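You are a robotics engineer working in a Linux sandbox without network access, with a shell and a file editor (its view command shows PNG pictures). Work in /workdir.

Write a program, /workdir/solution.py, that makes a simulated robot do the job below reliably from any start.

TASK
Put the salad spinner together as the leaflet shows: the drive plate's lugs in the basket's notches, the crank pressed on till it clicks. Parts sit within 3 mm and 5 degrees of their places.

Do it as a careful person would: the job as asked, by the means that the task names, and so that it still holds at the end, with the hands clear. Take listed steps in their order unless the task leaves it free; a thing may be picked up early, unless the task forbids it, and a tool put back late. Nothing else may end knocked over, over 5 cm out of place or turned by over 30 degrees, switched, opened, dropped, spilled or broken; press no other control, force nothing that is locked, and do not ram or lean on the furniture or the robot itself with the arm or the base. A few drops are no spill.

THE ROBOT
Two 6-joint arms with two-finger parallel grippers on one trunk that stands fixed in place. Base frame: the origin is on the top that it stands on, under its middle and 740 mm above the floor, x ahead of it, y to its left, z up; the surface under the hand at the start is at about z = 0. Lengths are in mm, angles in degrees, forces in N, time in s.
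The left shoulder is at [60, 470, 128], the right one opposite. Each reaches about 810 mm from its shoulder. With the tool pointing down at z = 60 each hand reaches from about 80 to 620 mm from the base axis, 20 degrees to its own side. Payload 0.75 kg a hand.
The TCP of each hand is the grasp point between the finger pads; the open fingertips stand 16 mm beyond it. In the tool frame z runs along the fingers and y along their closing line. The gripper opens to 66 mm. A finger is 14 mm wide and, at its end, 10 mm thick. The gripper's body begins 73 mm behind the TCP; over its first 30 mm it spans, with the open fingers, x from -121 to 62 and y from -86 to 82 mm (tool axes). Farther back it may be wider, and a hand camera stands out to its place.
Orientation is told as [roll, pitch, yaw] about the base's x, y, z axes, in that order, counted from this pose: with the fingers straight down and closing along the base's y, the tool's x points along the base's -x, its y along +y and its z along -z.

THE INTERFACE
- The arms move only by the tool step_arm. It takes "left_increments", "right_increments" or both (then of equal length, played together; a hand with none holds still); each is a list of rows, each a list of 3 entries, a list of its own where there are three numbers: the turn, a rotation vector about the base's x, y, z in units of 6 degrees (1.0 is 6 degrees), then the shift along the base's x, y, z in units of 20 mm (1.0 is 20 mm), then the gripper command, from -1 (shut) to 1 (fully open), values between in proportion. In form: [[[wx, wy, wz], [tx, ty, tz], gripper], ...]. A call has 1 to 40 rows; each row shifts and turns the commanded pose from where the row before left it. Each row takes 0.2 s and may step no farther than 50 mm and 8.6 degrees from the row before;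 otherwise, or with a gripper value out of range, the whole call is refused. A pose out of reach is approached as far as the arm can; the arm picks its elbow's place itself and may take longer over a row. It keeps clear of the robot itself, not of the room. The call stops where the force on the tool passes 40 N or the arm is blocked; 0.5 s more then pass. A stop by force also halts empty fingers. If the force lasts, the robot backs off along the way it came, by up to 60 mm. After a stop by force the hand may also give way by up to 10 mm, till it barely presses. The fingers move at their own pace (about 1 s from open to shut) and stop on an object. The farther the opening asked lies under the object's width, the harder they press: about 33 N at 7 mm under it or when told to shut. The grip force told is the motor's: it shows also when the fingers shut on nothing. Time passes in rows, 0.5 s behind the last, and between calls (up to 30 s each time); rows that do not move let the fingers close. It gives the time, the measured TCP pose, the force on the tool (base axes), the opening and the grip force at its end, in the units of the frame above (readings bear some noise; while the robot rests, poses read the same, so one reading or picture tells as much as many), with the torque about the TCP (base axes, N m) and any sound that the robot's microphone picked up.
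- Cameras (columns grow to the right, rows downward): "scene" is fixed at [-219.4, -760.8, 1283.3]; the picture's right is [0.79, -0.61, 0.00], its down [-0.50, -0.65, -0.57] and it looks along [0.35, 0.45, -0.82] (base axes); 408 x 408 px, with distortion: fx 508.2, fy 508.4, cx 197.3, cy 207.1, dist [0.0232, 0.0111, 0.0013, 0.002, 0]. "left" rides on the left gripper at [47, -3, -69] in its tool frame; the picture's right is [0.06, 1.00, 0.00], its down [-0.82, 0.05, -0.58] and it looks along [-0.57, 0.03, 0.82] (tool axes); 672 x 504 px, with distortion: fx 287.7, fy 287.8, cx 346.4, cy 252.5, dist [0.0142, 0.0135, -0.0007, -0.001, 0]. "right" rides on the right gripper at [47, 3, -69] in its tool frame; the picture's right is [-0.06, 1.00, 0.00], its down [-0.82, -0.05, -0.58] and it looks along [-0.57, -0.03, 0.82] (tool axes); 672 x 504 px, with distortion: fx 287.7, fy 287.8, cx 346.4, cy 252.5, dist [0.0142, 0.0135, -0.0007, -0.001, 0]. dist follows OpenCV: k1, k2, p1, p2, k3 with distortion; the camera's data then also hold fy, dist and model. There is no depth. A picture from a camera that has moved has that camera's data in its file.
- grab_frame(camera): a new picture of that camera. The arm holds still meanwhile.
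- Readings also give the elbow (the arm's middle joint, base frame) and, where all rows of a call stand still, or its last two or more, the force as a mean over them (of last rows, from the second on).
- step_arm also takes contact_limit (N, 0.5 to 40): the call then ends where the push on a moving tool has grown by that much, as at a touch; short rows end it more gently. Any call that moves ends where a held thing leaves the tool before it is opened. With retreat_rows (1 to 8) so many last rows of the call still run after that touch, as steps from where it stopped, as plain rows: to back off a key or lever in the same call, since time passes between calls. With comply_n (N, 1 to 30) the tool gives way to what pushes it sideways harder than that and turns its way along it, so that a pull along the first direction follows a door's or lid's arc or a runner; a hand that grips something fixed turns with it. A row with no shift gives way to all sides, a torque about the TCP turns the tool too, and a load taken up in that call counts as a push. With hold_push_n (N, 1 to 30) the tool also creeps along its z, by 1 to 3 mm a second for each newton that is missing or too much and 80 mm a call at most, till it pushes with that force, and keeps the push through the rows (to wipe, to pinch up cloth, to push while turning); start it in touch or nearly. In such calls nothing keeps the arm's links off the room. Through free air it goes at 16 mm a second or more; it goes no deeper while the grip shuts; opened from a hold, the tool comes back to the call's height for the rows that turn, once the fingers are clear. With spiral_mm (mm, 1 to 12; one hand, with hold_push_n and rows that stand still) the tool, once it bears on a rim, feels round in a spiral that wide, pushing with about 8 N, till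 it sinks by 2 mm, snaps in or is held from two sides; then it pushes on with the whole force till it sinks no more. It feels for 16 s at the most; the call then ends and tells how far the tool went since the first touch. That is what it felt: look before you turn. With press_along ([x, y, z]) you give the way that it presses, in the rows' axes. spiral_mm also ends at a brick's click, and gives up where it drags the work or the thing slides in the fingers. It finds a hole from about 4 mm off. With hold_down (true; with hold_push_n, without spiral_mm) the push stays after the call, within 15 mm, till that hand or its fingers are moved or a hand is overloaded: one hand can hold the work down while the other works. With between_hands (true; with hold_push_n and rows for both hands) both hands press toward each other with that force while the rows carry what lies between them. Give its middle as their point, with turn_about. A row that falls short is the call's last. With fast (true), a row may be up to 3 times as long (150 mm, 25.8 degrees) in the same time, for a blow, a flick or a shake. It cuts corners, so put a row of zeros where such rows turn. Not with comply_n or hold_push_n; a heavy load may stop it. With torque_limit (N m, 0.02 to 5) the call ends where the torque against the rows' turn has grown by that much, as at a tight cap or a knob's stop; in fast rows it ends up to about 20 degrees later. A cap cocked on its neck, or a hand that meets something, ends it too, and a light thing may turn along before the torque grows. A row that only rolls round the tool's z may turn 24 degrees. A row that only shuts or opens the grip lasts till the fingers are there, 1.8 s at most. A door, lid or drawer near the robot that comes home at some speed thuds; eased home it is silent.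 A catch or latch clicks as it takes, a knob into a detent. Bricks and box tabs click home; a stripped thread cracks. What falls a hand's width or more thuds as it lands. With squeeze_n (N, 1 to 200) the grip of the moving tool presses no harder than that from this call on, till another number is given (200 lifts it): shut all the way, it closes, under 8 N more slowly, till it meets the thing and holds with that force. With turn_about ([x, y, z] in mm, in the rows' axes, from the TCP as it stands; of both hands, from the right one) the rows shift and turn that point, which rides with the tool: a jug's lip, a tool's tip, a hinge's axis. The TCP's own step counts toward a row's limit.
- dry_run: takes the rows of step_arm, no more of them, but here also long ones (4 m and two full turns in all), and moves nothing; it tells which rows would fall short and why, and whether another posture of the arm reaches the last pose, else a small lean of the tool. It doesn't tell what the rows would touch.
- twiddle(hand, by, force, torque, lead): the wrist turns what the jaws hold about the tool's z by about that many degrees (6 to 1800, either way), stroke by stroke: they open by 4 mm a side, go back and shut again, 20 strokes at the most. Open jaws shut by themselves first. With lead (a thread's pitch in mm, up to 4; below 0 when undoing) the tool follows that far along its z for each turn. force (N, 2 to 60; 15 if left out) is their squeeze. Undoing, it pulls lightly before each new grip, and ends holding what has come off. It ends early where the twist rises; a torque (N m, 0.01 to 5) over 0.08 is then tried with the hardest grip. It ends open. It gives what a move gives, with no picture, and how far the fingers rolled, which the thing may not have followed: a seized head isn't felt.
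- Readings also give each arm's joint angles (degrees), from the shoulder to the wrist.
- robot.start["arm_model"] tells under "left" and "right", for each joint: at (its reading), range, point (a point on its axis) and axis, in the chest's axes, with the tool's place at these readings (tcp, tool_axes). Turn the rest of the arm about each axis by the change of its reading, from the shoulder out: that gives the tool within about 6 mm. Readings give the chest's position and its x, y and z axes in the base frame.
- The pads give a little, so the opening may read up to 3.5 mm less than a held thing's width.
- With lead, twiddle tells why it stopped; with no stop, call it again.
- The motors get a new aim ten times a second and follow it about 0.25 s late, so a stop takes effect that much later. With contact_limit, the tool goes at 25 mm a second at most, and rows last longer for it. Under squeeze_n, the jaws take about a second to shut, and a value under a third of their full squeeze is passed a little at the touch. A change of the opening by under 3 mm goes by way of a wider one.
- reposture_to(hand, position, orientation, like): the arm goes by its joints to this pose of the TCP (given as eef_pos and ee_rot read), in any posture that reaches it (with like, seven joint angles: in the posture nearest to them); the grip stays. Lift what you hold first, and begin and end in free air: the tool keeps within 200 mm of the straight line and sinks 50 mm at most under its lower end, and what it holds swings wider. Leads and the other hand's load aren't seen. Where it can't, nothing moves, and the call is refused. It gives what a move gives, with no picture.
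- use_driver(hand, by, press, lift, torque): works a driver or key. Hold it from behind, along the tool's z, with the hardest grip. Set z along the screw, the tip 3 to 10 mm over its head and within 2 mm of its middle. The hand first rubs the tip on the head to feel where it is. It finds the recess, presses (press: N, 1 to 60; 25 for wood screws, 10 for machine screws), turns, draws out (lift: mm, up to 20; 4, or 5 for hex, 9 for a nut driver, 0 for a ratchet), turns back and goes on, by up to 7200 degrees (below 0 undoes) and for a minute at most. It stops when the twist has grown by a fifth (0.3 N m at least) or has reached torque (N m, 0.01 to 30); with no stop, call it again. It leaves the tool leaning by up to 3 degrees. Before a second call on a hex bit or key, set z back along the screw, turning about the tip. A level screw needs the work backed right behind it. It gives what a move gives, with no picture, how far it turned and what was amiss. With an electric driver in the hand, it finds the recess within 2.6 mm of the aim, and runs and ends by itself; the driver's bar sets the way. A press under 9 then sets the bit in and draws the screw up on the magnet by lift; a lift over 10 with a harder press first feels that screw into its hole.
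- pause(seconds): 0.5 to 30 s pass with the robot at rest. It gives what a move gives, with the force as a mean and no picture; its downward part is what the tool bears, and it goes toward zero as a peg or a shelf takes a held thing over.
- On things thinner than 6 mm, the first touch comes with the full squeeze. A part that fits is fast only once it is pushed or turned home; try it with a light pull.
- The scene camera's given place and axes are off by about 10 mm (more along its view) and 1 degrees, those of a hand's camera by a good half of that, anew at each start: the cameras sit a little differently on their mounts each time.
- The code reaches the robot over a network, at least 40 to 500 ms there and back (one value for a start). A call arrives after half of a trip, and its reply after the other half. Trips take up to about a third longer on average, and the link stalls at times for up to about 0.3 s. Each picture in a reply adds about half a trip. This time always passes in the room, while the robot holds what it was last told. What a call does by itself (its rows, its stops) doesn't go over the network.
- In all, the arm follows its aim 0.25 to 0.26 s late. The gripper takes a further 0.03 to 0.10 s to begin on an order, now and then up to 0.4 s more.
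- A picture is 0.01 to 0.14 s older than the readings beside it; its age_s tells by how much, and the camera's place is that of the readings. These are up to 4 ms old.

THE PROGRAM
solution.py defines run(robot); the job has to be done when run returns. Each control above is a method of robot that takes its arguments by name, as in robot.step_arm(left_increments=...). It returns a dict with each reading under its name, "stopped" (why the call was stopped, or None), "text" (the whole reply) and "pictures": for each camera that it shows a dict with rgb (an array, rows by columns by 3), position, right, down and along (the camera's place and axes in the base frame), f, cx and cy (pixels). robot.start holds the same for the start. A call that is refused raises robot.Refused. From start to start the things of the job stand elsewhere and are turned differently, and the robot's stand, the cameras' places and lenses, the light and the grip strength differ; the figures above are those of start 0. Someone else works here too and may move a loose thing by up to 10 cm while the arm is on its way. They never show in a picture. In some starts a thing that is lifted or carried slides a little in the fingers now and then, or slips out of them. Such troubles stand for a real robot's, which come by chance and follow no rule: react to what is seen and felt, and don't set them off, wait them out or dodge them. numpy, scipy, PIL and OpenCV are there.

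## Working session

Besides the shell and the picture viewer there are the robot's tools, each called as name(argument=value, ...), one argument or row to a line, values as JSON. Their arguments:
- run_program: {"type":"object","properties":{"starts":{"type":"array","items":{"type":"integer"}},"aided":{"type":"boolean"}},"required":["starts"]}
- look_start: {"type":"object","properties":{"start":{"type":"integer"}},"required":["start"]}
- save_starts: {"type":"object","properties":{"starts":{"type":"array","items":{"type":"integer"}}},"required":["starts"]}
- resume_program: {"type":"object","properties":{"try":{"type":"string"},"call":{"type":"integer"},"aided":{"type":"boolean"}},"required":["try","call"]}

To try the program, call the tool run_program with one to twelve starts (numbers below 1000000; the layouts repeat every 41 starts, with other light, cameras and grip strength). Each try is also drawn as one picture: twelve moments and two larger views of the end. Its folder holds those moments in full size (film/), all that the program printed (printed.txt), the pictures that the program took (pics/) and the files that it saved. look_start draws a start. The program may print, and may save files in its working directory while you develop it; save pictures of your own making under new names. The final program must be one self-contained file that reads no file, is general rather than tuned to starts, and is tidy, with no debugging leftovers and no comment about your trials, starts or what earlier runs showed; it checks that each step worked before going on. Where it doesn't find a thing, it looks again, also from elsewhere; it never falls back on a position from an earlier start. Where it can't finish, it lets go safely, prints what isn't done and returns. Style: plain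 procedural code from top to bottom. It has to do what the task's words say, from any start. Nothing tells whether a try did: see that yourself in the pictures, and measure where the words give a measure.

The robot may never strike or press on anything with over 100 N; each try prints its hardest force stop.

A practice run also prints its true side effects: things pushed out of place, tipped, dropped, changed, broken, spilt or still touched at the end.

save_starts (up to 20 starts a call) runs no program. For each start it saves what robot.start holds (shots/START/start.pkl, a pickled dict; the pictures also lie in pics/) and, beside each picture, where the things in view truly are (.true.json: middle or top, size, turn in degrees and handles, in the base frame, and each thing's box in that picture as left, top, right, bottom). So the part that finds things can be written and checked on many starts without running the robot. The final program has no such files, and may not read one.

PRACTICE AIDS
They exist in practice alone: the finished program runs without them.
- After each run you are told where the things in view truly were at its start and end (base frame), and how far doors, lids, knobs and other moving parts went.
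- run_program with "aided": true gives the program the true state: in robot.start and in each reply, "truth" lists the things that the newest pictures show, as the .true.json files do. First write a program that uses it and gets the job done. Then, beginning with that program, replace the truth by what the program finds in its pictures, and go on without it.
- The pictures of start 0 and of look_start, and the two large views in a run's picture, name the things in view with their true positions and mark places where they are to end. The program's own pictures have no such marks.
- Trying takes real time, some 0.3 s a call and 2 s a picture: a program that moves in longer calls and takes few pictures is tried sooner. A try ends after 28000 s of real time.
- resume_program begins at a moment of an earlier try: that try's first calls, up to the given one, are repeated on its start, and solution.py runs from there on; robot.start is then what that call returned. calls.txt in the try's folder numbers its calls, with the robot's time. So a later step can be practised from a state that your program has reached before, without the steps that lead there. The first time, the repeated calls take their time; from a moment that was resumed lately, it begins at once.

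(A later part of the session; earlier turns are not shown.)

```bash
            holder[name] = hand
            restart(name, pose, spread(3, 4))
            move(robot, hand, [raised(tool_pose(hand), 25)], 12)
            if name in holder:
                glance(robot, hand, [name])
                return True
            break
    withdraw(robot, hand, OPENING[name])
    return False


def withdraw(robot, hand, width):
    """Open the fingers and draw them back off whatever they are at."""
    set_opening(robot, hand, width)
    move(robot, hand, [backed(tool_pose(hand), 30), raised(backed(tool_pose(hand), 70), 20)], 15)
    set_opening(robot, hand, 66)


def release(robot, name):
    hand, pose = holder[name], part_pose(name)
    move(robot, hand, [tool_pose(hand)])
    if holder.pop(name, None):
        restart(name, pose, spread([2.5, 2.5, 4], 3))
    withdraw(robot, hand, 16 if name == 'basket' else OPENING[name])


def tool_for(name, goal, heading, turn_to_goal=False):
    """The tool's pose that holds the part level at the goal, about at this heading."""
    grasp = inverse(part_pose(name)) @ tool_pose(holder[name])
    turn = heading - heading_of(goal @ grasp)
    return goal @ frame(turn=about_z(90 * round(turn / 90) if turn_to_goal else turn)) @ grasp


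def may_have_slid(name):
    loosen(name, spread([1, .3, 1], [.7, 1.5, .7]))


def carry(robot, name, goal, heading, height):
    """Carry the held part toward a goal, low where the way is free, and raise it short of it."""
    hand, start = holder[name], part_pose(name)
    way = goal[:2, 3] - start[:2, 3]
    share = max(0, 1 - 220 / max(np.linalg.norm(way), 1))
    first_heading = heading_of(tool_pose(hand))
    low = start[2, 3]
    for other in anchor:
        track = start[:2, 3] + np.linspace(0, share, 12)[:, None] * way
        if other != name and share and np.linalg.norm(track - part_pose(other)[:2, 3], axis=1).min() < 195:
            low = max(low, part_pose(other)[2, 3] + SOLIDS[other][-1][3] + 20)
    stops = ((0, low), (share, low), (share, max(low, height)))
    return move(robot, hand, [tool_for(name, frame(np.r_[start[:2, 3] + done * way, z]),
                                       first_heading + done * wrapped(heading - first_heading))
                              for done, z in stops]) and name in holder


def align(robot, name, heading, height, tolerance):
    """Hold the part level over its seat, as the other hand's camera sees it."""
    hand = holder[name]

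    def aim():
        return tool_for(name, raised(seat_pose(name), height), heading, name == 'plate')

    for turn in range(6):
        if not settle(robot, hand, aim(), 25 if height == HOVER[name] else 15, tolerance * .7) or name not in holder:
            return False
        may_have_slid(name)
        seen = glance(robot, hand, [name])
        seen |= glance(robot, OTHER[hand], [name] + [BELOW[name]] * (height == HOVER[name] or name == 'crank'))
        miss = difference(tool_for(name, seat_pose(name), heading_of(tool_pose(hand)), name == 'plate'), tool_pose(hand))
        off = np.linalg.norm((part_pose(name) @ np.r_[0, 0, 0, 1] - seat_pose(name)[:, 3])[:2])
        if name in seen and off < tolerance * (1 + turn / 4) and np.linalg.norm(miss[3:]) < 1.2 * (1 + turn / 4):
            return True
    return name in seen and off < 4


def place(robot, name, plan):
    """Bring the held part over its seat, lower it and let go; the crank is pressed till it clicks."""
    hand, heading, origin = plan['hand'], plan['last_heading'], part_pose(name)
    planned = seat_pose(name)
    if not carry(robot, name, planned, heading, planned[2, 3] + HOVER[name]):
        return
    may_have_slid(name)
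    glance(robot, hand, [name])
    if not glance(robot, OTHER[hand], [BELOW[name]], [BELOW[name]]):
        print('not seen', BELOW[name])
    align_stack()
    if not (align(robot, name, heading, HOVER[name], 3) and align(robot, name, heading, ENTRY[name], 1)):
        return

    def lowered(height):
        return raised(tool_pose(hand), seat_pose(name)[2, 3] + height - part_pose(name)[2, 3])

    def aim(height):
        return tool_for(name, raised(seat_pose(name), height), heading, name == 'plate')

    events.discard('click')
    if name == 'crank':
        for height in (8, -4, -10, -16, -22):
            if name in holder and 'click' not in events:
                move(robot, hand, [aim(height)], 4, pressing=True)
    else:
        if name == 'lid':
            settle(robot, hand, aim(14), 6, 1.5)
        if name in holder:
            move(robot, hand, [aim(LET_GO[name])], 4, pressing=True)
    if name in holder:
        release(robot, name)


def is_seated(name):
    pose, seat = part_pose(name), seat_pose(name)
    turn = abs(wrapped(yaw_of(pose) - yaw_of(seat), 90)) if name == 'plate' else 0
    return (apart(pose, seat) < 4 and pose[2, 3] - seat[2, 3] < 2.3 and tilt_of(pose) < (5 if name == 'crank' else 2.5)
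            and turn < 5 and (name != 'crank' or 'click' in events))


def install(robot, name):
    """Fit one part, trying again until the cameras show it on its seat."""
    for _ in range(8):
        if not all(part in anchor or locate(robot, part) for part in (BELOW[name], name)):
            return False
        plan = plan_carry(name, part_pose(name), seat_pose(name), name != 'plate')
        hand = plan['hand']
        poses = [grasp_pose(name, part_pose(name), plan['heading'], plan['tilt'], plan['side'])] + [
            raised(grasp_pose(name, seat_pose(name), plan['last_heading'], plan['tilt'], plan['side']), height)
            for height in (0, HOVER[name])]
        if not watch(robot, OTHER[hand], name, [arm_balls(hand, joints_for(hand, pose)) for pose in poses]):
            if not locate(robot, BELOW[name]):
                return False
            continue
        if not pick(robot, name, plan):
            continue
        place(robot, name, plan)
        if name in holder:
            release(robot, name)
        if name in anchor:
            seen = glance(robot, OTHER[hand], [name]) | glance(robot, hand, [name])
            if seen and is_seated(name):
                return True
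            if not seen:
                del anchor[name]
        else:
            withdraw(robot, hand, 66)
    return False


def run(robot):
    take_readings(robot.start)
    for hand in HANDS:
        lag[hand], grip_order[hand] = np.zeros(6), 1.
        calibrate_camera(hand, robot.start['pictures'][hand])
    for hand in HANDS:
        view = develop(hand, robot.start['pictures'][hand])
        for name in PARTS:
            recognise(view, name, name not in anchor)
    survey(robot)
    for name in PARTS[1:]:
        if not install(robot, name):
            break
        fitted.append(name)
        print(f'The {name} is in place.')
    for hand in HANDS:
        park(robot, hand)
    if len(fitted) < len(PARTS):
        print('Not done:', ', '.join(PARTS[len(fitted):]))
E
cat src/1_base.py src/2_vision.py src/3_act.py > src/sol.py
cat > dev/t_start.py <<'E'
import sys,glob,pickle,json,time,importlib
sys.path.insert(0,'/workdir/src')
import numpy as np
np.set_printoptions(precision=1,suppress=True,linewidth=190)
import sol as S
_,MX,NOM=pickle.load(open('/workdir/dev/fing.pkl','rb'))
keys=sys.argv[1:] or sorted([d.split('/')[1] for d in glob.glob('shots/*/start.pkl')],key=int)
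for k in keys:
    importlib.reload(S)
    s=pickle.load(open(f'shots/{k}/start.pkl','rb')); S.take_readings(s); t0=time.time(); out=k+' '
    T={}
    for g in glob.glob(f'shots/{k}/pics/*.true.json'):
        for t in json.load(open(g))['things']:
            if 'grater' not in t['name']: T[t['name'].split()[-1]]=t
    for h in S.HANDS:
        ok=S.calibrate_camera(h,s['pictures'][h]); e=np.linalg.norm(S.mount[h][:3,3]-NOM[h][0]-MX[(k,h)][:3]); out+='cal %d %.1f '%(ok,e)
    for h in S.HANDS:
        v=S.develop(h,s['pictures'][h]); out+='| '
        for n in S.PARTS:
            f=S.detect(v,n)
            if f is None or f['met']==0: continue
            P=S.camera_pose(h)@f['pose']; t=T.get(n)
            c=P[:3,3]+(27.5*P[:3,0] if n=='crank' else 0)
            e=np.linalg.norm(c[:2]-t['centre'][:2]) if t else -1
            if S.quality(f)>.35 or e<30: out+='%s %.2f(%d)%s  '%(n[:3],S.quality(f),f['sought'],'' if 0<=e<35 else ' FALSE')
    print(out,'%.1fs'%(time.time()-t0),flush=True)
E
python3 dev/t_start.py 0 1 2 3 4 5
```

```text
0 cal 1 0.3 cal 1 0.3 | bow 0.88(84)  bas 0.85(181)  pla 0.44(36) FALSE  lid 0.42(121) FALSE  | bow 0.83(145)  pla 0.88(88)  lid 0.87(118)  cra 0.62(25) FALSE   7.4s
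1 cal 1 0.2 cal 1 0.1 | bow 0.90(145)  | bow 0.84(208)  pla 0.88(88)  lid 0.86(90)  cra 0.55(61) FALSE   10.0s
2 cal 1 0.3 cal 1 0.2 | bow 0.89(157)  bas 0.88(341)  lid 0.51(201) FALSE  cra 0.82(85)  | bow 0.89(135)  pla 0.90(106)  lid 0.84(84)  cra 0.43(75) FALSE   6.2s
3 cal 1 0.3 cal 1 0.3 | bow 0.87(136)  bas 0.87(346)  pla 0.46(92) FALSE  lid 0.41(160) FALSE  cra 0.72(67)  | bow 0.89(104)  pla 0.45(37) FALSE  lid 0.94(223) FALSE   8.9s
4 cal 1 0.2 cal 1 0.2 | bow 0.86(112)  bas 0.83(293)  pla 0.40(55) FALSE  lid 0.37(145) FALSE  cra 0.77(57)  | bow 0.83(186)  pla 0.91(121)  lid 0.84(80)  cra 0.36(21) FALSE   6.9s
5 cal 1 0.3 cal 1 0.2 | bow 0.81(264)  bas 0.89(335)  pla 0.74(34)  lid 0.48(254) FALSE  cra 0.77(91)  | bow 0.92(215)  bas 0.49(33) FALSE  pla 0.87(80)  lid 0.91(152)   7.2s
```

```bash
cd /workdir && ls && ls dev src runs && wc -l src/*.py && cat src/1_base.py
```

```text
dev
pics
runs
shots
solution.py
src
start0
dev:
base0.py
crop.py
eA.py
eB.py
eC.py
eD.py
eE.py
eF.py
fing.pkl
fing.py
fr1.py
fr2.py
kerr.py
kin.py
m1.py
m2.py
mont.py
o_basket.pkl
o_bowl.pkl
o_crank.pkl
o_lid.pkl
o_plate.pkl
t.py
t_start.py
v0.py
v1.py
v2.py

runs:
002_start1
004_start0
005_start0
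005_start3
007_start12
007_start2
007_start3
007_start5
008_start3
009_start2
009_start3
010_start2
011_start2
012_start2
013_start2
014_start2
015_start2

src:
1_base.py
2_vision.py
3_act.py
sol.py
   282 src/1_base.py
   448 src/2_vision.py
   477 src/3_act.py
  1207 src/sol.py
  2414 total
"""Put the salad spinner together: basket, drive plate, lid, crank.

The hand cameras find the parts by fitting edge models to their pictures. A
Kalman filter joins these fits into poses of the parts and, with them, into the
errors of the arms' joint readings. One hand carries each part while the other
hand's camera watches it onto its seat. Lengths are in mm, angles in degrees,
poses are 4 x 4 matrices.
"""
import cv2
import numpy as np

HANDS = ('left', 'right')
OTHER = {'left': 'right', 'right': 'left'}
UP = np.array([0., 0., 1.])

# The parts, in the leaflet's order. A part's frame lies on its axis, at its
# underside; x points to a notch, a lug or the crank's knob.
PARTS = ('bowl', 'basket', 'plate', 'lid', 'crank')
BELOW = dict(zip(PARTS[1:], PARTS))
KNOB = 55.1
SOLIDS = {  # upright cylinders: x, radius, bottom, top
    'bowl': [(0, 86, 0, 85)],
    'basket': [(0, 76, 0, 88)],
    'plate': [(0, 76, 0, 8), (0, 7, 8, 46)],
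    'lid': [(0, 91, 0, 10), (0, 86, 10, 28), (0, 22, 28, 42)],
    'crank': [(0, 12, 0, 21), (20, 10, 0, 6), (36, 11, 0, 6), (KNOB, 12, 0, 38)]}
PERIOD = {'basket': 20, 'plate': 90, 'crank': 360}  # turn after which the edges look the same
SEAT = {'basket': 7., 'plate': 83., 'lid': -12.5, 'crank': 43.5}  # height over the part below
TIP_HEIGHT = {'basket': 75., 'plate': 22., 'lid': 29.5, 'crank': 7.5}  # of the gripping fingertips
WIDTH = {'basket': 4., 'plate': 11., 'lid': 43., 'crank': 23.}  # between the gripping fingers
OPENING = {'basket': 30., 'plate': 40., 'lid': 66., 'crank': 44.}
HOVER = {'basket': 95., 'plate': 38., 'lid': 70., 'crank': 35.}  # over the seat, clear of everything
ENTRY = {'basket': 20., 'plate': 10., 'lid': 42., 'crank': 19.}  # over the seat, just short of touch
LET_GO = {'basket': 4., 'plate': -2., 'lid': -3., 'crank': 0.}
BASKET_RIM = 74.

# The arms. Joints: waist, shoulder, elbow, forearm roll, wrist pitch, wrist roll.
SHOULDER = {'left': np.array([60., 470., 128.]), 'right': np.array([60., -470., 128.])}
RISER, STEP, FOREARM, HAND = 300., 59.5, 300., 199.7
UPPER_ARM, BEND = np.hypot(RISER, STEP), np.degrees(np.arctan2(STEP, RISER))
PLAY = np.array([.17, .75, .4, .13, .25, .15])  # by so much friction keeps a joint behind its aim

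# The gripper, in the tool's frame; y counts from a finger's inner face.
FINGER = np.array([[-25.85, 6.77, -49.76], [-1.42, -.04, 17.13], [8.57, .42, 18.2], [16.49, 19.09, -22.67]])
PAD = np.array([2.5, 0., 13.])
FINGER_BALLS = np.array([[3, 4, 11, 7], [3, 6, 1, 10], [1, 8, -12, 14], [-2, 10, -28, 19], [-5, 12, -50, 24.]])
BODY_BALLS = np.array([[-95, 0, -100, 35], [-50, 0, -120, 30], [48, 0, -85, 28], [0, 62, -90, 28],
                       [0, -62, -90, 28], [0, 0, -100, 45], [0, 0, -160, 45.]])

# The filter's state. An arm has six lasting errors of its joint readings, six
# that change as it moves, and six of its camera's mount; a part has six of its pose.
SLOT = {hand: np.arange(18) + 18 * i for i, hand in enumerate(HANDS)}
SLOT.update({name: np.arange(6) + 36 + 6 * i for i, name in enumerate(PARTS)})
SWAY = np.array([.06, .08, .08, .12, .12, .12])
ARM_SPREAD = np.r_[2., 1., 1., 3.5, 2., 2.5, SWAY, .4, .4, .6, .25, .25, .25]
state = np.zeros(66)
covariance = np.diag(np.r_[ARM_SPREAD, ARM_SPREAD, np.ones(30)] ** 2)

anchor = {}  # the pose of each part found, in the base frame or in that of the hand that holds it
holder = {}  # the hand that holds a part
joints, opening, lag, grip_order, told_mount, mount = {}, {}, {}, {}, {}, {}  # by hand
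fitted = ['bowl']  # the parts that are in place
events = set()  # 'click', 'notches'


# ---------------------------------------------------------------- geometry

def rotation(vector):
    return cv2.Rodrigues(np.radians(np.array(vector, float)))[0]


def rotation_vector(turn):
    sine = np.array([turn[2, 1] - turn[1, 2], turn[0, 2] - turn[2, 0], turn[1, 0] - turn[0, 1]]) / 2
    size = np.linalg.norm(sine)
    return np.degrees(sine * np.arctan2(size, (np.trace(turn) - 1) / 2) / max(size, 1e-12))


def about_y(angle):
    return rotation([0, angle, 0])


def about_z(angle):
    return rotation([0, 0, angle])


def frame(position=(0, 0, 0), turn=np.eye(3)):
    pose = np.eye(4)
    pose[:3, :3], pose[:3, 3] = turn, position
    return pose


def inverse(pose):
    return frame(-pose[:3, 3] @ pose[:3, :3], pose[:3, :3].T)


def carried(pose, points):
    return points @ pose[:3, :3].T + pose[:3, 3]


def nudged(pose, change):
    """The pose shifted, and turned about its own origin, in its parent's axes."""
    return frame(pose[:3, 3] + change[:3], rotation(change[3:]) @ pose[:3, :3])


def difference(pose, start):
    """The change that nudges start into pose."""
    return np.r_[pose[:3, 3] - start[:3, 3], rotation_vector(pose[:3, :3] @ start[:3, :3].T)]


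def raised(pose, height):
    return frame(height * UP) @ pose


def backed(pose, distance):
    return pose @ frame(-distance * UP)


def wrapped(angle, period=360):
    return (angle + period / 2) % period - period / 2


def bearing(vector):
    return np.degrees(np.arctan2(vector[1], vector[0]))


def tilt_of(pose):
    return np.degrees(np.arccos(np.clip(pose[2, 2], -1, 1)))


def leaning(pose):
    """The least turn that takes the vertical into the pose's z axis."""
    axis = np.cross(UP, pose[:3, 2])
    return rotation(axis * tilt_of(pose) / max(np.linalg.norm(axis), 1e-9))


def yaw_of(pose):
    return bearing(leaning(pose).T @ pose[:3, 0])


def apart(pose, other):
    return np.linalg.norm(pose[:2, 3] - other[:2, 3])


def unit(vectors):
    return vectors / np.maximum(np.linalg.norm(vectors, axis=-1, keepdims=True), 1e-9)


def aimed(heading, tilt):
    """The tool pointing down, then swung by tilt toward heading; the fingers close across it."""
    return about_z(heading) @ about_y(-tilt) @ np.diag([-1., 1., -1.])


def heading_of(tool):
    return bearing(tool[:3, 1]) - 90


def spread(shift, turn):
    return np.diag(np.r_[np.ones(3) * shift, np.ones(3) * turn] ** 2)


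def solid_distance(name, pose, points, which=slice(None)):
    """How far each point lies outside a part."""
    x, y, z = np.moveaxis(carried(inverse(pose), points), -1, 0)
    return np.min([np.maximum(np.hypot(x - at, y) - radius, np.maximum(bottom - z, z - top))
                   for at, radius, bottom, top in SOLIDS[name][which]], axis=0)


# -------------------------------------------------------------- kinematics

def links(hand, q):
    """The upper arm's corner, the elbow, the wrist, and the tool's pose."""
    waist = about_z(q[0])
    upper, fore = waist @ about_y(q[1]), waist @ about_y(q[1] + q[2])
    corner = SHOULDER[hand] + RISER * upper[:, 2]
    elbow = corner + STEP * upper[:, 0]
    wrist = elbow + FOREARM * fore[:, 2]
    turn = fore @ about_z(q[3]) @ about_y(q[4]) @ about_z(q[5])
    return corner, elbow, wrist, frame(wrist + HAND * turn[:, 2], turn)


def forward(hand, q):
    return links(hand, q)[3]


def joints_for(hand, tool):
    wrist = tool[:3, 3] - HAND * tool[:3, 2] - SHOULDER[hand]
    fold = np.arccos(np.clip((wrist @ wrist - UPPER_ARM ** 2 - FOREARM ** 2) / (2 * UPPER_ARM * FOREARM), -1, 1))
    shoulder = np.degrees(np.arctan2(np.hypot(*wrist[:2]), wrist[2])
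                          - np.arctan2(FOREARM * np.sin(fold), UPPER_ARM + FOREARM * np.cos(fold))) - BEND
    elbow = np.degrees(fold) + BEND
    rest = (about_z(bearing(wrist)) @ about_y(shoulder + elbow)).T @ tool[:3, :3]
    return np.array([bearing(wrist), shoulder, elbow, bearing(rest[:, 2]), tilt_of(rest),
                     bearing([-rest[2, 0], rest[2, 1]])])


def arm_balls(hand, q):
    """Balls (x, y, z, radius) that cover an arm: ten for the fingers, then the rest."""
    corner, elbow, wrist, tool = links(hand, q)
    finger = FINGER_BALLS + [0, opening[hand] / 2, 0, 0]
    local = np.vstack([finger, finger * [1, -1, 1, 1], BODY_BALLS])
    arm = [corner] + [elbow + (wrist - elbow) * share for share in np.linspace(0, 1, 5)]
    return np.c_[np.vstack([carried(tool, local[:, :3]), arm]), np.r_[local[:, 3], [45] * 6]]


# ------------------------------------------------------------------ filter

def joint_errors(hand, x=state):
    return x[SLOT[hand][:6]] + x[SLOT[hand][6:12]]


def true_joints(hand, x=state):
    return joints[hand] + joint_errors(hand, x)


def tool_pose(hand, x=state):
    return forward(hand, true_joints(hand, x))


def camera_pose(hand, x=state):
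    return tool_pose(hand, x) @ nudged(mount[hand], x[SLOT[hand][12:]])


def part_pose(name, x=state):
    pose = nudged(anchor[name], x[SLOT[name]])
    return tool_pose(holder[name], x) @ pose if name in holder else pose


def restart(name, pose, doubt):
    """Drop what is known of a part's pose and begin again from this one."""
    anchor[name] = inverse(tool_pose(holder[name])) @ pose if name in holder else pose
    state[SLOT[name]] = covariance[SLOT[name]] = covariance[:, SLOT[name]] = 0
    loosen(name, doubt)


def loosen(name, doubt):
    covariance[np.ix_(SLOT[name], SLOT[name])] += doubt


def let_sway(hand, travel):
    """The changing errors of an arm's readings fade into new ones as it travels."""
    kept, slot = np.exp(-travel / 200), SLOT[hand][6:12]
    state[slot] *= kept
    covariance[slot] *= kept
    covariance[:, slot] *= kept
    covariance[slot, slot] += (1 - kept ** 2) * SWAY ** 2


def expected(hand, name, x=state):
    """A part's pose in a camera's frame, and how it depends on the state."""
    def seen(values):
        return inverse(camera_pose(hand, values)) @ part_pose(name, values)

    pose, slope = seen(x), np.zeros((6, len(x)))
    for i in set(np.r_[SLOT[hand], SLOT[name], SLOT[holder.get(name, hand)]]):
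        slope[:, i] = difference(seen(x + 1e-3 * (np.arange(len(x)) == i)), pose) * 1e3
    return pose, slope


def surprise(hand, name, seen, noise):
    pose, slope = expected(hand, name)
    miss = difference(seen, pose)
    return miss @ np.linalg.solve(slope @ covariance @ slope.T + noise, miss)


def fuse(hand, name, seen, noise):
    """Take in a part's pose as a camera saw it."""
    if name not in anchor or surprise(hand, name, seen, noise) > 45:
        pose = camera_pose(hand) @ seen
        if name == 'bowl':
            restart(name, frame(pose[:3, 3] * [1, 1, 0]), spread([50, 50, .3], .1))
        else:
            restart(name, pose, spread(30, 15))
    x = state.copy()
    for _ in range(3):
        pose, slope = expected(hand, name, x)
        gain = covariance @ slope.T @ np.linalg.inv(slope @ covariance @ slope.T + noise)
        x = state + gain @ (difference(seen, pose) + slope @ (x - state))
    state[:] = x
    kept = np.eye(len(x)) - gain @ slope
    covariance[:] = kept @ covariance @ kept.T + gain @ noise @ gain.T
```

```bash
cd /workdir && cat src/2_vision.py
```

```text
# ------------------------------------------------------------- edge models
# An edge is a row: point (3), tangent (3), colour channel. Seen from outside,
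# the channel is higher on the tangent's left.

GREEN, WHITE, PALE, DARK = range(4)


def edge_rows(points, tangents, channel):
    points = np.array(points, float)
    return np.c_[points, np.broadcast_to(tangents, points.shape), np.full(len(points), channel)]


def circle(radius, height, angles, channel=GREEN, inside=1):
    """A circle's edges at these angles, or at so many; the channel is higher inside (1) or outside (-1)."""
    angles = np.radians(np.arange(angles) * 360 / angles if np.isscalar(angles) else angles)
    out = np.c_[np.cos(angles), np.sin(angles), 0 * angles]
    return edge_rows(radius * out + height * UP, inside * np.cross(UP, out), channel)


def facing(edges, eye, slope=0):
    """Above 0 where a round wall, whose normal rises by slope, faces the eye."""
    normals = unit(edges[:, :3] * [1, 1, 0]) * np.cos(np.radians(slope)) + UP * np.sin(np.radians(slope))
    return (normals * unit(eye - edges[:, :3])).sum(1)


def seen_through(edges, eye, radius, height):
    """Those edges that the eye sees through a round opening above them."""
    share = (height - edges[:, 2:3]) / (eye[2] - edges[:, 2:3])
    crossing = edges[:, :2] + share * (eye[:2] - edges[:, :2])
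    return edges[(np.linalg.norm(crossing, axis=1) < radius) & (eye[2] > height)]


def far_rim(eye, radius, height, bevel, angles, channel=GREEN):
    outer, upper = circle(radius, height - bevel, angles, channel), circle(radius - bevel, height, angles, channel)
    return np.where(facing(outer, eye, 45)[:, None] < 0, upper, outer)[facing(outer, eye) < -.04]


def near_rim(eye, radius, height, angles, channel=GREEN, slope=0):
    edges = circle(radius, height, angles, channel)
    return edges[facing(edges, eye, slope) > .05]


def flanks(eye, radius, low, high, channel=GREEN, flare=0.):
    """The two straight outlines of a cylinder or cone, whose radius is given at height 0."""
    half = np.degrees(np.arccos(np.clip((radius + flare * eye[2]) / max(np.hypot(*eye[:2]), 1e-6), -1, 1)))
    rows = []
    for side in (1, -1):
        out = about_z(bearing(eye) + side * half)[:, 0]
        along = flare * out + UP
        rows.append(edge_rows(radius * out + np.linspace(low, high, 6)[:, None] * along, side * along, channel))
    return np.vstack(rows)[:12 if half > 25 else 0]


def between_lugs(margin):
    return (np.linspace(margin, 90 - margin, 20) + np.arange(0, 360, 90)[:, None]).ravel()


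def bowl_edges(eye):
    floor = np.vstack([circle(69.1, 3.8, 80), circle(57.9, .1, 80, inside=-1)])
    rim = circle(86, 85, 80, PALE)
    return [circle(19.85, 7.1, 40, WHITE), seen_through(floor, eye, 80, 85), rim[facing(rim, eye, -9) < 0]]


def basket_edges(eye):
    floor = []
    for radius, inside in ((24, 1), (35.9, -1), (40, 1), (52, -1)):
        ring = circle(radius, 2.75, np.arange(10, 360, 20), inside=inside)
        ring[:, 2] *= inside * facing(ring, eye) < 0
        floor.append(ring)
    wall = [circle(radius, height, np.arange(5, 360, 10), inside=inside) for radius, height, inside in
            ((72.6, 74.3, -1), (72, 57, 1), (68.7, 53, -1), (67.3, 33.8, 1), (63.8, 29.9, -1))]
    for radius, height in ((71.65, 68), (67.1, 47)):
        ribs = circle(radius, height, 36)
        out = unit(ribs[:, :3] * [1, 1, 0])
        for side in (1, -1):
            deep = side * ((eye - ribs[:, :3]) * ribs[:, 3:6]).sum(1, keepdims=True) > 0
            wall.append(edge_rows(ribs[:, :3] + 2.2 * side * ribs[:, 3:6] + 2.1 * deep * out,
                                  -side * (.2 * out + UP), GREEN))
    wall = np.vstack(wall)
    return [far_rim(eye, 76, 88, .7, between_lugs(10)), seen_through(np.vstack(floor), eye, 70, 88),
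            seen_through(wall[facing(wall, eye, -11) < -.15], eye, 73, 88),
            near_rim(eye, 59, 0, 60, slope=-12), flanks(eye, 59, 5, 70, flare=.219)]


def plate_edges(eye):
    rim = circle(76, 8, between_lugs(8), WHITE)
    mark = np.vstack([edge_rows([[x, 4 * side, 8] for x in np.linspace(62.5, 73.5, 6)], [-side, 0, 0], GREEN)
                      for side in (1, -1)] + [edge_rows([[60, y, 8] for y in (-1.5, 0, 1.5)], [0, -1, 0], GREEN)])
    marks = [edge_rows(mark[:, :3] @ turn.T, mark[:, 3:6] @ turn.T, GREEN) for turn in map(about_z, (0, 90, 180, 270))]
    return [rim[facing(rim, eye) < .15]] + marks


def lid_edges(eye):
    top = circle(82.5, 27.75, 60, WHITE)
    rings = np.vstack([circle(70.3, 28.4, 90), circle(66.4, 28.4, 90, inside=-1)])
    return [unhidden(rings, eye, 'lid', slice(2, 3)), far_rim(eye, 22, 42, 1.7, 36), near_rim(eye, 22, 28.4, 36),
            flanks(eye, 22, 30, 39), near_rim(eye, 91, 0, 60, WHITE), top[facing(top, eye) < -.5]]


def crank_edges(eye):
    hub = np.vstack([far_rim(eye, 11.9, 20.8, 1.3, 36), near_rim(eye, 11.9, 0, 36), flanks(eye, 11.9, 2, 18)])
    from_knob = eye - [KNOB, 0, 0]
    knob = np.vstack([far_rim(from_knob, 12, 37.6, 3.3, 36, WHITE), flanks(from_knob, 12, 13, 32, WHITE)])
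    knob[:, 0] += KNOB
    arm = np.vstack([edge_rows([[x, side * (7.45 + .054 * x), 5.6 * (side * eye[1] < 7.45 + .054 * eye[0])]
                                for x in np.linspace(14, 54, 14)], [-side, -.054, 0], GREEN) for side in (1, -1)])
    return [unhidden(hub, eye, 'crank', slice(1, 4)), unhidden(knob, eye, 'crank', slice(0, 1)),
            unhidden(arm, eye, 'crank', slice(0, 4, 3))]


def unhidden(edges, eye, name, which):
    """Those edges that lie neither before nor behind these solids of their own part."""
    rays = edges[:, None, :3] + unit(eye - edges[:, :3])[:, None] * np.arange(-60, 90, 2.)[:, None]
    return edges[solid_distance(name, np.eye(4), rays, which).min(1) > 1]


MODELS = {'bowl': bowl_edges, 'basket': basket_edges, 'plate': plate_edges, 'lid': lid_edges, 'crank': crank_edges}


def signature(name):
    """Pairs of points, with their channels, whose contrast shows a part from any side."""
    def pairs(channel, high, low, count, x=0):
        return np.c_[circle(*high, count)[:, :3] + [x, 0, 0], circle(*low, count)[:, :3] + [x, 0, 0],
                     np.full(count, channel)]

    return np.vstack({
        'bowl': [pairs(GREEN, (64, 2), (50, 2), 16), pairs(GREEN, (64, 2), (78, 2), 16),
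                 pairs(WHITE, (13, 7), (27, 7), 10)],
        'basket': [pairs(GREEN, (74, 82), (86, 88), 24), pairs(GREEN, (14, 3), (100, 88), 8)],
        'plate': [pairs(WHITE, (70, 8), (83, 8), 24), pairs(WHITE, (40, 8), (83, 8), 10)],
        'lid': [pairs(GREEN, (68, 28), (59, 28), 16), pairs(GREEN, (68, 28), (77, 28), 16),
                pairs(GREEN, (14, 38), (38, 28), 8)],
        'crank': [pairs(GREEN, (5, 14), (25, 10), 8), pairs(GREEN, (3, 4), (26, 4), 6, 26),
                  pairs(WHITE, (4, 30), (26, 22), 6, KNOB)]}[name])


# ---------------------------------------------------------------- pictures

def pixels(view, points):
    """Where points of the camera's frame show in its picture."""
    depth = np.maximum(points[..., 2], 1e-3)
    x, y = np.clip(points[..., 0] / depth, -3, 3), np.clip(points[..., 1] / depth, -3, 3)
    k1, k2, p1, p2, k3 = view['dist']
    r2 = x * x + y * y
    stretch = 1 + r2 * (k1 + r2 * (k2 + r2 * k3))
    return np.stack([view['f'] * (x * stretch + 2 * p1 * x * y + p2 * (r2 + 2 * x * x)) + view['cx'],
                     view['fy'] * (y * stretch + p1 * (r2 + 2 * y * y) + 2 * p2 * x * y) + view['cy']], -1)


def sample(image, places):
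    rows = places.reshape(len(places), -1, 2).astype(np.float32)
    values = cv2.remap(image, rows, None, cv2.INTER_LINEAR, borderMode=cv2.BORDER_REPLICATE)
    return values.reshape(places.shape[:-1] + image.shape[2:])


def channel_at(image, places, channels):
    return np.take_along_axis(sample(image, places), np.broadcast_to(
        channels.astype(int), places.shape[:-1])[..., None], -1)[..., 0]


def develop(hand, picture, mask_fingers=True):
    """A picture with its colour channels and the area that the hand's own fingers leave free."""
    rgb = cv2.GaussianBlur(picture['rgb'].astype(np.float32), (0, 0), .6)
    red, green, blue = np.moveaxis(rgb, -1, 0)
    total, least, most = red + green + blue + 30, rgb.min(2), rgb.max(2)
    channels = np.dstack([3 * (green - (red + blue) / 2) / total,
                          .5 * np.log(least + 20) + 1.5 * (least + 10) / (most + 10),
                          3 * (blue + 10) / total, -np.log(total + 15)])
    view = dict(picture, hand=hand, smooth=rgb, channels=channels, blurred=cv2.GaussianBlur(channels, (0, 0), 2))
    free = np.zeros(total.shape, np.uint8)
    free[1:-1, 1:-1] = 1
    for side in (1, -1) if mask_fingers else ():
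        root, tip, heel, knuckle = pixels(view, carried(inverse(mount[hand]), finger_corners(hand, side)))
        outline = [root + 3 * (root - tip), tip, heel, knuckle, knuckle + [700 * side, -60], [1500 * side, 1500]]
        cv2.fillPoly(free, [np.int32(outline)], 0)
    view['free'] = cv2.distanceTransform(free, cv2.DIST_L2, 3)
    return view


def finger_corners(hand, side):
    return (FINGER + [0, opening[hand] / 2, 0]) * [1, side, 1]


def hidden(view, name, points):
    """Which points of the camera's frame lie behind the other hand or behind a later part."""
    camera, other = camera_pose(view['hand']), OTHER[view['hand']]
    balls = arm_balls(other, true_joints(other))
    centres, rays = carried(inverse(camera), balls[:, :3]), unit(points)
    along = np.clip(rays @ centres.T, 0, np.linalg.norm(points, axis=1, keepdims=True))
    covered = (np.linalg.norm(along[..., None] * rays[:, None] - centres, axis=2) < balls[:, 3] + 1).any(1)
    track = carried(camera, points[:, None] - rays[:, None] * np.arange(0, 240, 4.)[:, None])
    for later in PARTS[PARTS.index(name) + 1:]:
        if later in anchor:
            covered |= solid_distance(later, part_pose(later), track).min(1) < 1.5
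    return covered


def visible_edges(view, name, pose):
    edges = np.vstack(MODELS[name](inverse(pose)[:3, 3]))
    points = carried(pose, edges[:, :3])
    shown = (sample(view['free'], pixels(view, points)) > 3) & (points[:, 2] > 25) if len(edges) else []
    return edges[shown][~hidden(view, name, points[shown])]


def normals_at(view, points, tangents):
    """Pixels of edge points, and the direction in which their channel falls."""
    places = pixels(view, points)
    along = unit(pixels(view, points + .1 * tangents) - places)
    return places, np.stack([-along[..., 1], along[..., 0]], -1)


def contrasts(view, edges, poses, image='blurred', width=2.5):
    """For each pose, how strongly the picture shows the edges."""
    turns = np.swapaxes(poses[:, :3, :3], 1, 2)
    places, normals = normals_at(view, edges[:, :3] @ turns + poses[:, None, :3, 3], edges[:, 3:6] @ turns)
    fall = (channel_at(view[image], places - width * normals, edges[:, 6])
            - channel_at(view[image], places + width * normals, edges[:, 6]))
    return (np.clip(fall, -.25, .25) * (sample(view['free'], places) > 3)).sum(1)


def find_edges(view, places, normals, channels, reach):
    """Along each normal, the place where its channel falls most, and whether there is one."""
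    steps = np.arange(-reach - 2, reach + 2.1, .5)
    probes = places[:, None] + steps[:, None] * normals[:, None]
    fall = -2 * np.gradient(channel_at(view['channels'], probes, channels[:, None]), axis=1)
    fall *= sample(view['free'], probes) > 3
    row, best = np.arange(len(places)), 4 + (fall * (1 - .3 * (steps / reach) ** 2))[:, 4:-4].argmax(1)
    found = fall[row, best] > .025
    colours = sample(view['smooth'], probes)
    change = np.einsum('ijk,ik->ij', np.gradient(colours, axis=1), colours[row, best + 3] - colours[row, best - 3])
    best += change[row[:, None], best[:, None] + np.arange(-2, 3)].argmax(1) - 2
    before, peak, after = change[row, best - 1], change[row, best], change[row, best + 1]
    offset = steps[best] + .5 * np.clip(.5 * (before - after) / np.minimum(before - 2 * peak + after, -1e-6), -1, 1)
    return places + offset[:, None] * normals, found


def refine(view, edges_for, guess, doubt, reaches):
    """Draw a pose onto the picture's edges: the pose, its information, and the edges met and sought."""
    pose, pull = guess, np.linalg.inv(doubt)
    for reach in reaches:
        edges = edges_for(pose)
        if len(edges) < 15:
            return dict(pose=pose, met=0, sought=len(edges))
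        places, normals = normals_at(view, carried(pose, edges[:, :3]), edges[:, 3:6] @ pose[:3, :3].T)
        targets, found = find_edges(view, places, normals, edges[:, 6], reach)
        for _ in range(3):
            points = carried(pose, edges[:, :3])
            miss = ((targets - pixels(view, points)) * normals).sum(1)
            depth = np.maximum(points[:, 2:], 10)
            push = view['f'] / depth * np.c_[normals, -(normals * points[:, :2] / depth).sum(1)]
            slope = np.c_[push, np.radians(np.cross(points - pose[:3, 3], push))]
            scale = reach / 5
            weighted = slope.T * found / (1 + (miss / scale) ** 2) / (.4 + scale ** 2)
            information = weighted @ slope
            pose = nudged(pose, np.linalg.solve(information + pull, weighted @ miss - pull @ difference(pose, guess)))
    return dict(pose=pose, information=information, met=(found & (np.abs(miss) < 1)).sum(), sought=len(edges))


def search(view, edges, guess, doubt, seed):
    """The pose near a guess that shows the edges best, by rounds of ever narrower random trials."""
    dice, middle = np.random.default_rng(seed), np.zeros(6)
    for _ in range(5):
        changes = dice.multivariate_normal(middle, doubt, 400)
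        best = changes[np.argsort(-contrasts(view, edges, np.array([nudged(guess, c) for c in changes])))[:25]]
        middle, doubt = best[:10].mean(0), np.cov(best.T) + .1 * doubt
    return nudged(guess, best[0])


def calibrate_camera(hand, picture):
    """Find a camera's true mount from the edges of the fingers that it sees."""
    told_mount[hand] = inverse(forward(hand, joints[hand])) @ told_camera(picture)
    view, rows = develop(hand, picture, mask_fingers=False), []
    for side in (1, -1):
        corners = carried(inverse(told_mount[hand]), finger_corners(hand, side))
        for i, shares in enumerate((np.linspace(.15, .96, 24), np.linspace(.15, .85, 6), np.linspace(.04, .8, 16))):
            along = corners[i + 1] - corners[i]
            rows.append(edge_rows(corners[i] + shares[:, None] * along, -side * unit(along), DARK))
    edges, steps = np.vstack(rows), np.arange(-17.6, 18, 1.6)
    shifts = np.array([frame([x, y, z]) for x in steps for y in steps for z in steps])
    guess = shifts[contrasts(view, edges[::2], shifts, width=4).argmax()]
    fit = refine(view, lambda pose: edges, guess, spread(5, .35), (10, 6, 4, 3, 3))
    mount[hand] = told_mount[hand] @ inverse(fit['pose'])
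    return fit['met'] > .6 * fit['sought']


def told_camera(picture):
    axes = np.array([picture['right'], picture['down'], picture['along']]).T
    return frame(picture['position'], rotation(rotation_vector(axes)))


# ----------------------------------------------------------- finding parts

def quality(fit):
    return fit['met'] / (fit['sought'] + 12)


def fit_part(view, name, guess, doubt):
    """Fit a part's model from a close guess, trying each turn about its axis too."""
    def edges_for(pose):
        return visible_edges(view, name, pose)

    reach = np.clip(4.5 * view['f'] / np.linalg.norm(guess[:3, 3]), 4, 12)
    fit = refine(view, edges_for, guess, doubt, (reach, (reach + 3) / 2, 3, 2.5))
    if name in ('basket', 'plate') and fit['met'] > 15:
        turned = [fit['pose'] @ frame(turn=about_z(angle)) for angle in np.arange(-.5, .5, 1.25 / PERIOD[name]) * PERIOD[name]]
        best = turned[contrasts(view, edges_for(fit['pose']), np.array(turned), 'channels', 1.5).argmax()]
        if np.linalg.norm(difference(best, fit['pose'])) > 2:
            fit = max(fit, refine(view, edges_for, best, doubt, (4, 3, 2.5)), key=quality)
    return fit


def track(view, name, guess, doubt):
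    """Fit a part's model near where it is expected."""
    edges = visible_edges(view, name, guess)
    fit = fit_part(view, name, guess, doubt + spread(4, 4))
    for seed in range(3):
        if quality(fit) > .72 or len(edges) < 20:
            break
        start = search(view, edges, guess, doubt + spread(2 + 2 * seed, 1.5 + 2 * seed), seed)
        fit = max(fit, fit_part(view, name, start, spread(6, 6)), key=quality)
    return fit


def seat_height(name):
    return sum(SEAT[part] for part in PARTS[1:PARTS.index(name) + 1])


def detect(view, name):
    """Seek a part all over the work area that a picture shows."""
    to_camera, pairs = inverse(camera_pose(view['hand'])), signature(name)
    ground = np.array(np.meshgrid(np.arange(60, 520, 4.), np.arange(-680, 680, 4.), [0.])).reshape(3, -1).T
    level = seat_height(name) if name in fitted else 5
    spots = [ground + (level + height) * UP for height in (-14, 0, 14)]
    if name not in fitted and fitted[-1] in anchor and name == PARTS[len(fitted)]:
        near = ground[np.linalg.norm(ground[:, :2] - part_pose(fitted[-1])[:2, 3], axis=1) < 110]
        spots += [near + height * UP for height in np.arange(33, seat_height(name) + 40, 14)]
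    spots = np.vstack(spots)
    middles = pixels(view, carried(to_camera, spots + 12 * UP))
    height, width = view['free'].shape
    spots = spots[(np.abs(middles - [width / 2, height / 2]) < [width / 2 + 30, height / 2 + 30]).all(1)]
    if name == 'crank' and len(spots):
        spots = spots[in_batches(lambda some: sample(view['channels'], pixels(view, carried(
            to_camera, some + 12 * UP)))[:, GREEN], spots) > .25]
    if not len(spots):
        return None

    def score(some, turn):
        ends = [pixels(view, carried(to_camera, some[:, None] + pairs[:, i:i + 3] @ turn.T)) for i in (0, 3)]
        high, low = (channel_at(view['blurred'], end, pairs[:, 6]) for end in ends)
        shown = np.minimum(*(sample(view['free'], end) for end in ends)) > 2
        return (np.clip(high - low, -.3, .3) * shown).sum(1) / (shown.sum(1) + 12)

    turns = [about_z(yaw) for yaw in (range(0, 360, 15) if name == 'crank' else [0])]
    scores = np.array([in_batches(lambda some: score(some, turn), spots) for turn in turns])
    best, fits = scores.max(0), []
    while len(fits) < 4 and best.max() > .03:
        i = best.argmax()
        fit = track(view, name, to_camera @ frame(spots[i], turns[scores[:, i].argmax()]), spread([3, 3, 6], 3))
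        pose = inverse(to_camera) @ fit['pose']
        fit['met'] *= tilt_of(pose) < 30 and abs(pose[2, 3] - spots[i, 2]) < 35 and pose[2, 3] > -30
        fits.append(fit)
        if quality(fit) > .72:
            break
        best[np.linalg.norm(spots - spots[i], axis=1) < 25] = 0
    return max(fits, key=quality, default=None)


def in_batches(function, rows):
    return np.concatenate([function(rows[i:i + 4000]) for i in range(0, len(rows), 4000)])


def notch_angle(view, pose):
    """Where a notch lies in the fitted basket's frame, if the far rim shows that clearly."""
    angles = np.arange(360.)
    rim = circle(76, 85.5, angles)
    points = carried(pose, rim[:, :3])
    places = pixels(view, points)
    shown = (facing(rim, inverse(pose)[:3, 3]) < -.15) & (sample(view['free'], places) > 3) & (points[:, 2] > 25)
    shown &= ~hidden(view, 'basket', points)
    if shown.sum() < 80:
        return None
    green = sample(view['channels'], places)[:, GREEN]
    dip = np.median(green[shown]) - green
    depths = []
    for angle in range(0, 180, 20):
        inside = shown & (np.abs(wrapped(angles - angle, 90)) < 4.5)
        depths.append(dip[inside].sum() / (inside.sum() + 3))
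    second, first = np.sort(depths)[-2:]
    return 20 * np.argmax(depths) if first > .1 and first - second > .07 else None


def fit_noise(name, fit):
    """How far a fitted pose may be off: by its edges, and by what the model leaves out."""
    sight, axis, distance = unit(fit['pose'][:3, 3]), fit['pose'][:3, 2], np.linalg.norm(fit['pose'][:3, 3])
    small = name == 'crank'
    noise = np.linalg.inv(fit['information'] + 1e-4 * np.eye(6)) + spread(.1 + .0006 * distance, 1 if small else .25)
    noise[:3, :3] += np.outer(sight, sight) * (distance * (.015 if small else .003)) ** 2
    noise[3:, 3:] += np.outer(axis, axis) * (0 if name in PERIOD else 1e4)
    return noise


def recognise(view, name, anywhere):
    """Look for a part in a picture, where it was or else anywhere, and tell the filter."""
    hand, fit = view['hand'], None
    if name in anchor:
        guess, slope = expected(hand, name)
        fit = track(view, name, guess, slope @ covariance @ slope.T)
        if quality(fit) < .45:
            fit = None
    if fit is None and anywhere and name not in holder:
        fit = detect(view, name)
        if fit is not None and quality(fit) < .58:
            fit = None
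    if fit is None:
        return False
    seen = fit['pose']
    if name == 'basket':
        seen = turned_to_notch(view, seen)
    elif name == 'plate' and name in anchor:
        seen = seen @ frame(turn=about_z(90 * round(yaw_of(inverse(seen) @ guess) / 90)))
    fuse(hand, name, seen, fit_noise(name, fit))
    return True


def turned_to_notch(view, seen):
    """Turn the basket's frame, as seen and as known, so that its x points to a notch."""
    angle = notch_angle(view, seen)
    if angle is not None:
        seen = seen @ frame(turn=about_z(angle))
        events.add('notches')
    if 'basket' in anchor:
        known = inverse(camera_pose(view['hand'])) @ part_pose('basket')
        slip = frame(turn=about_z(10 * round(yaw_of(inverse(known) @ seen) / 10)))
        if angle is None:
            seen = seen @ inverse(slip)
        else:
            anchor['basket'] = anchor['basket'] @ slip
    return seen


def glance(robot, hand, names, anywhere=()):
    """Take a picture with a hand's camera; tell which of these parts it shows."""
    picture = robot.grab_frame(camera=hand)['pictures'][hand]
    joints[hand] = joints_for(hand, told_camera(picture) @ inverse(told_mount[hand]))
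    view = develop(hand, picture)
    return {name for name in names if recognise(view, name, name in anywhere)}
```

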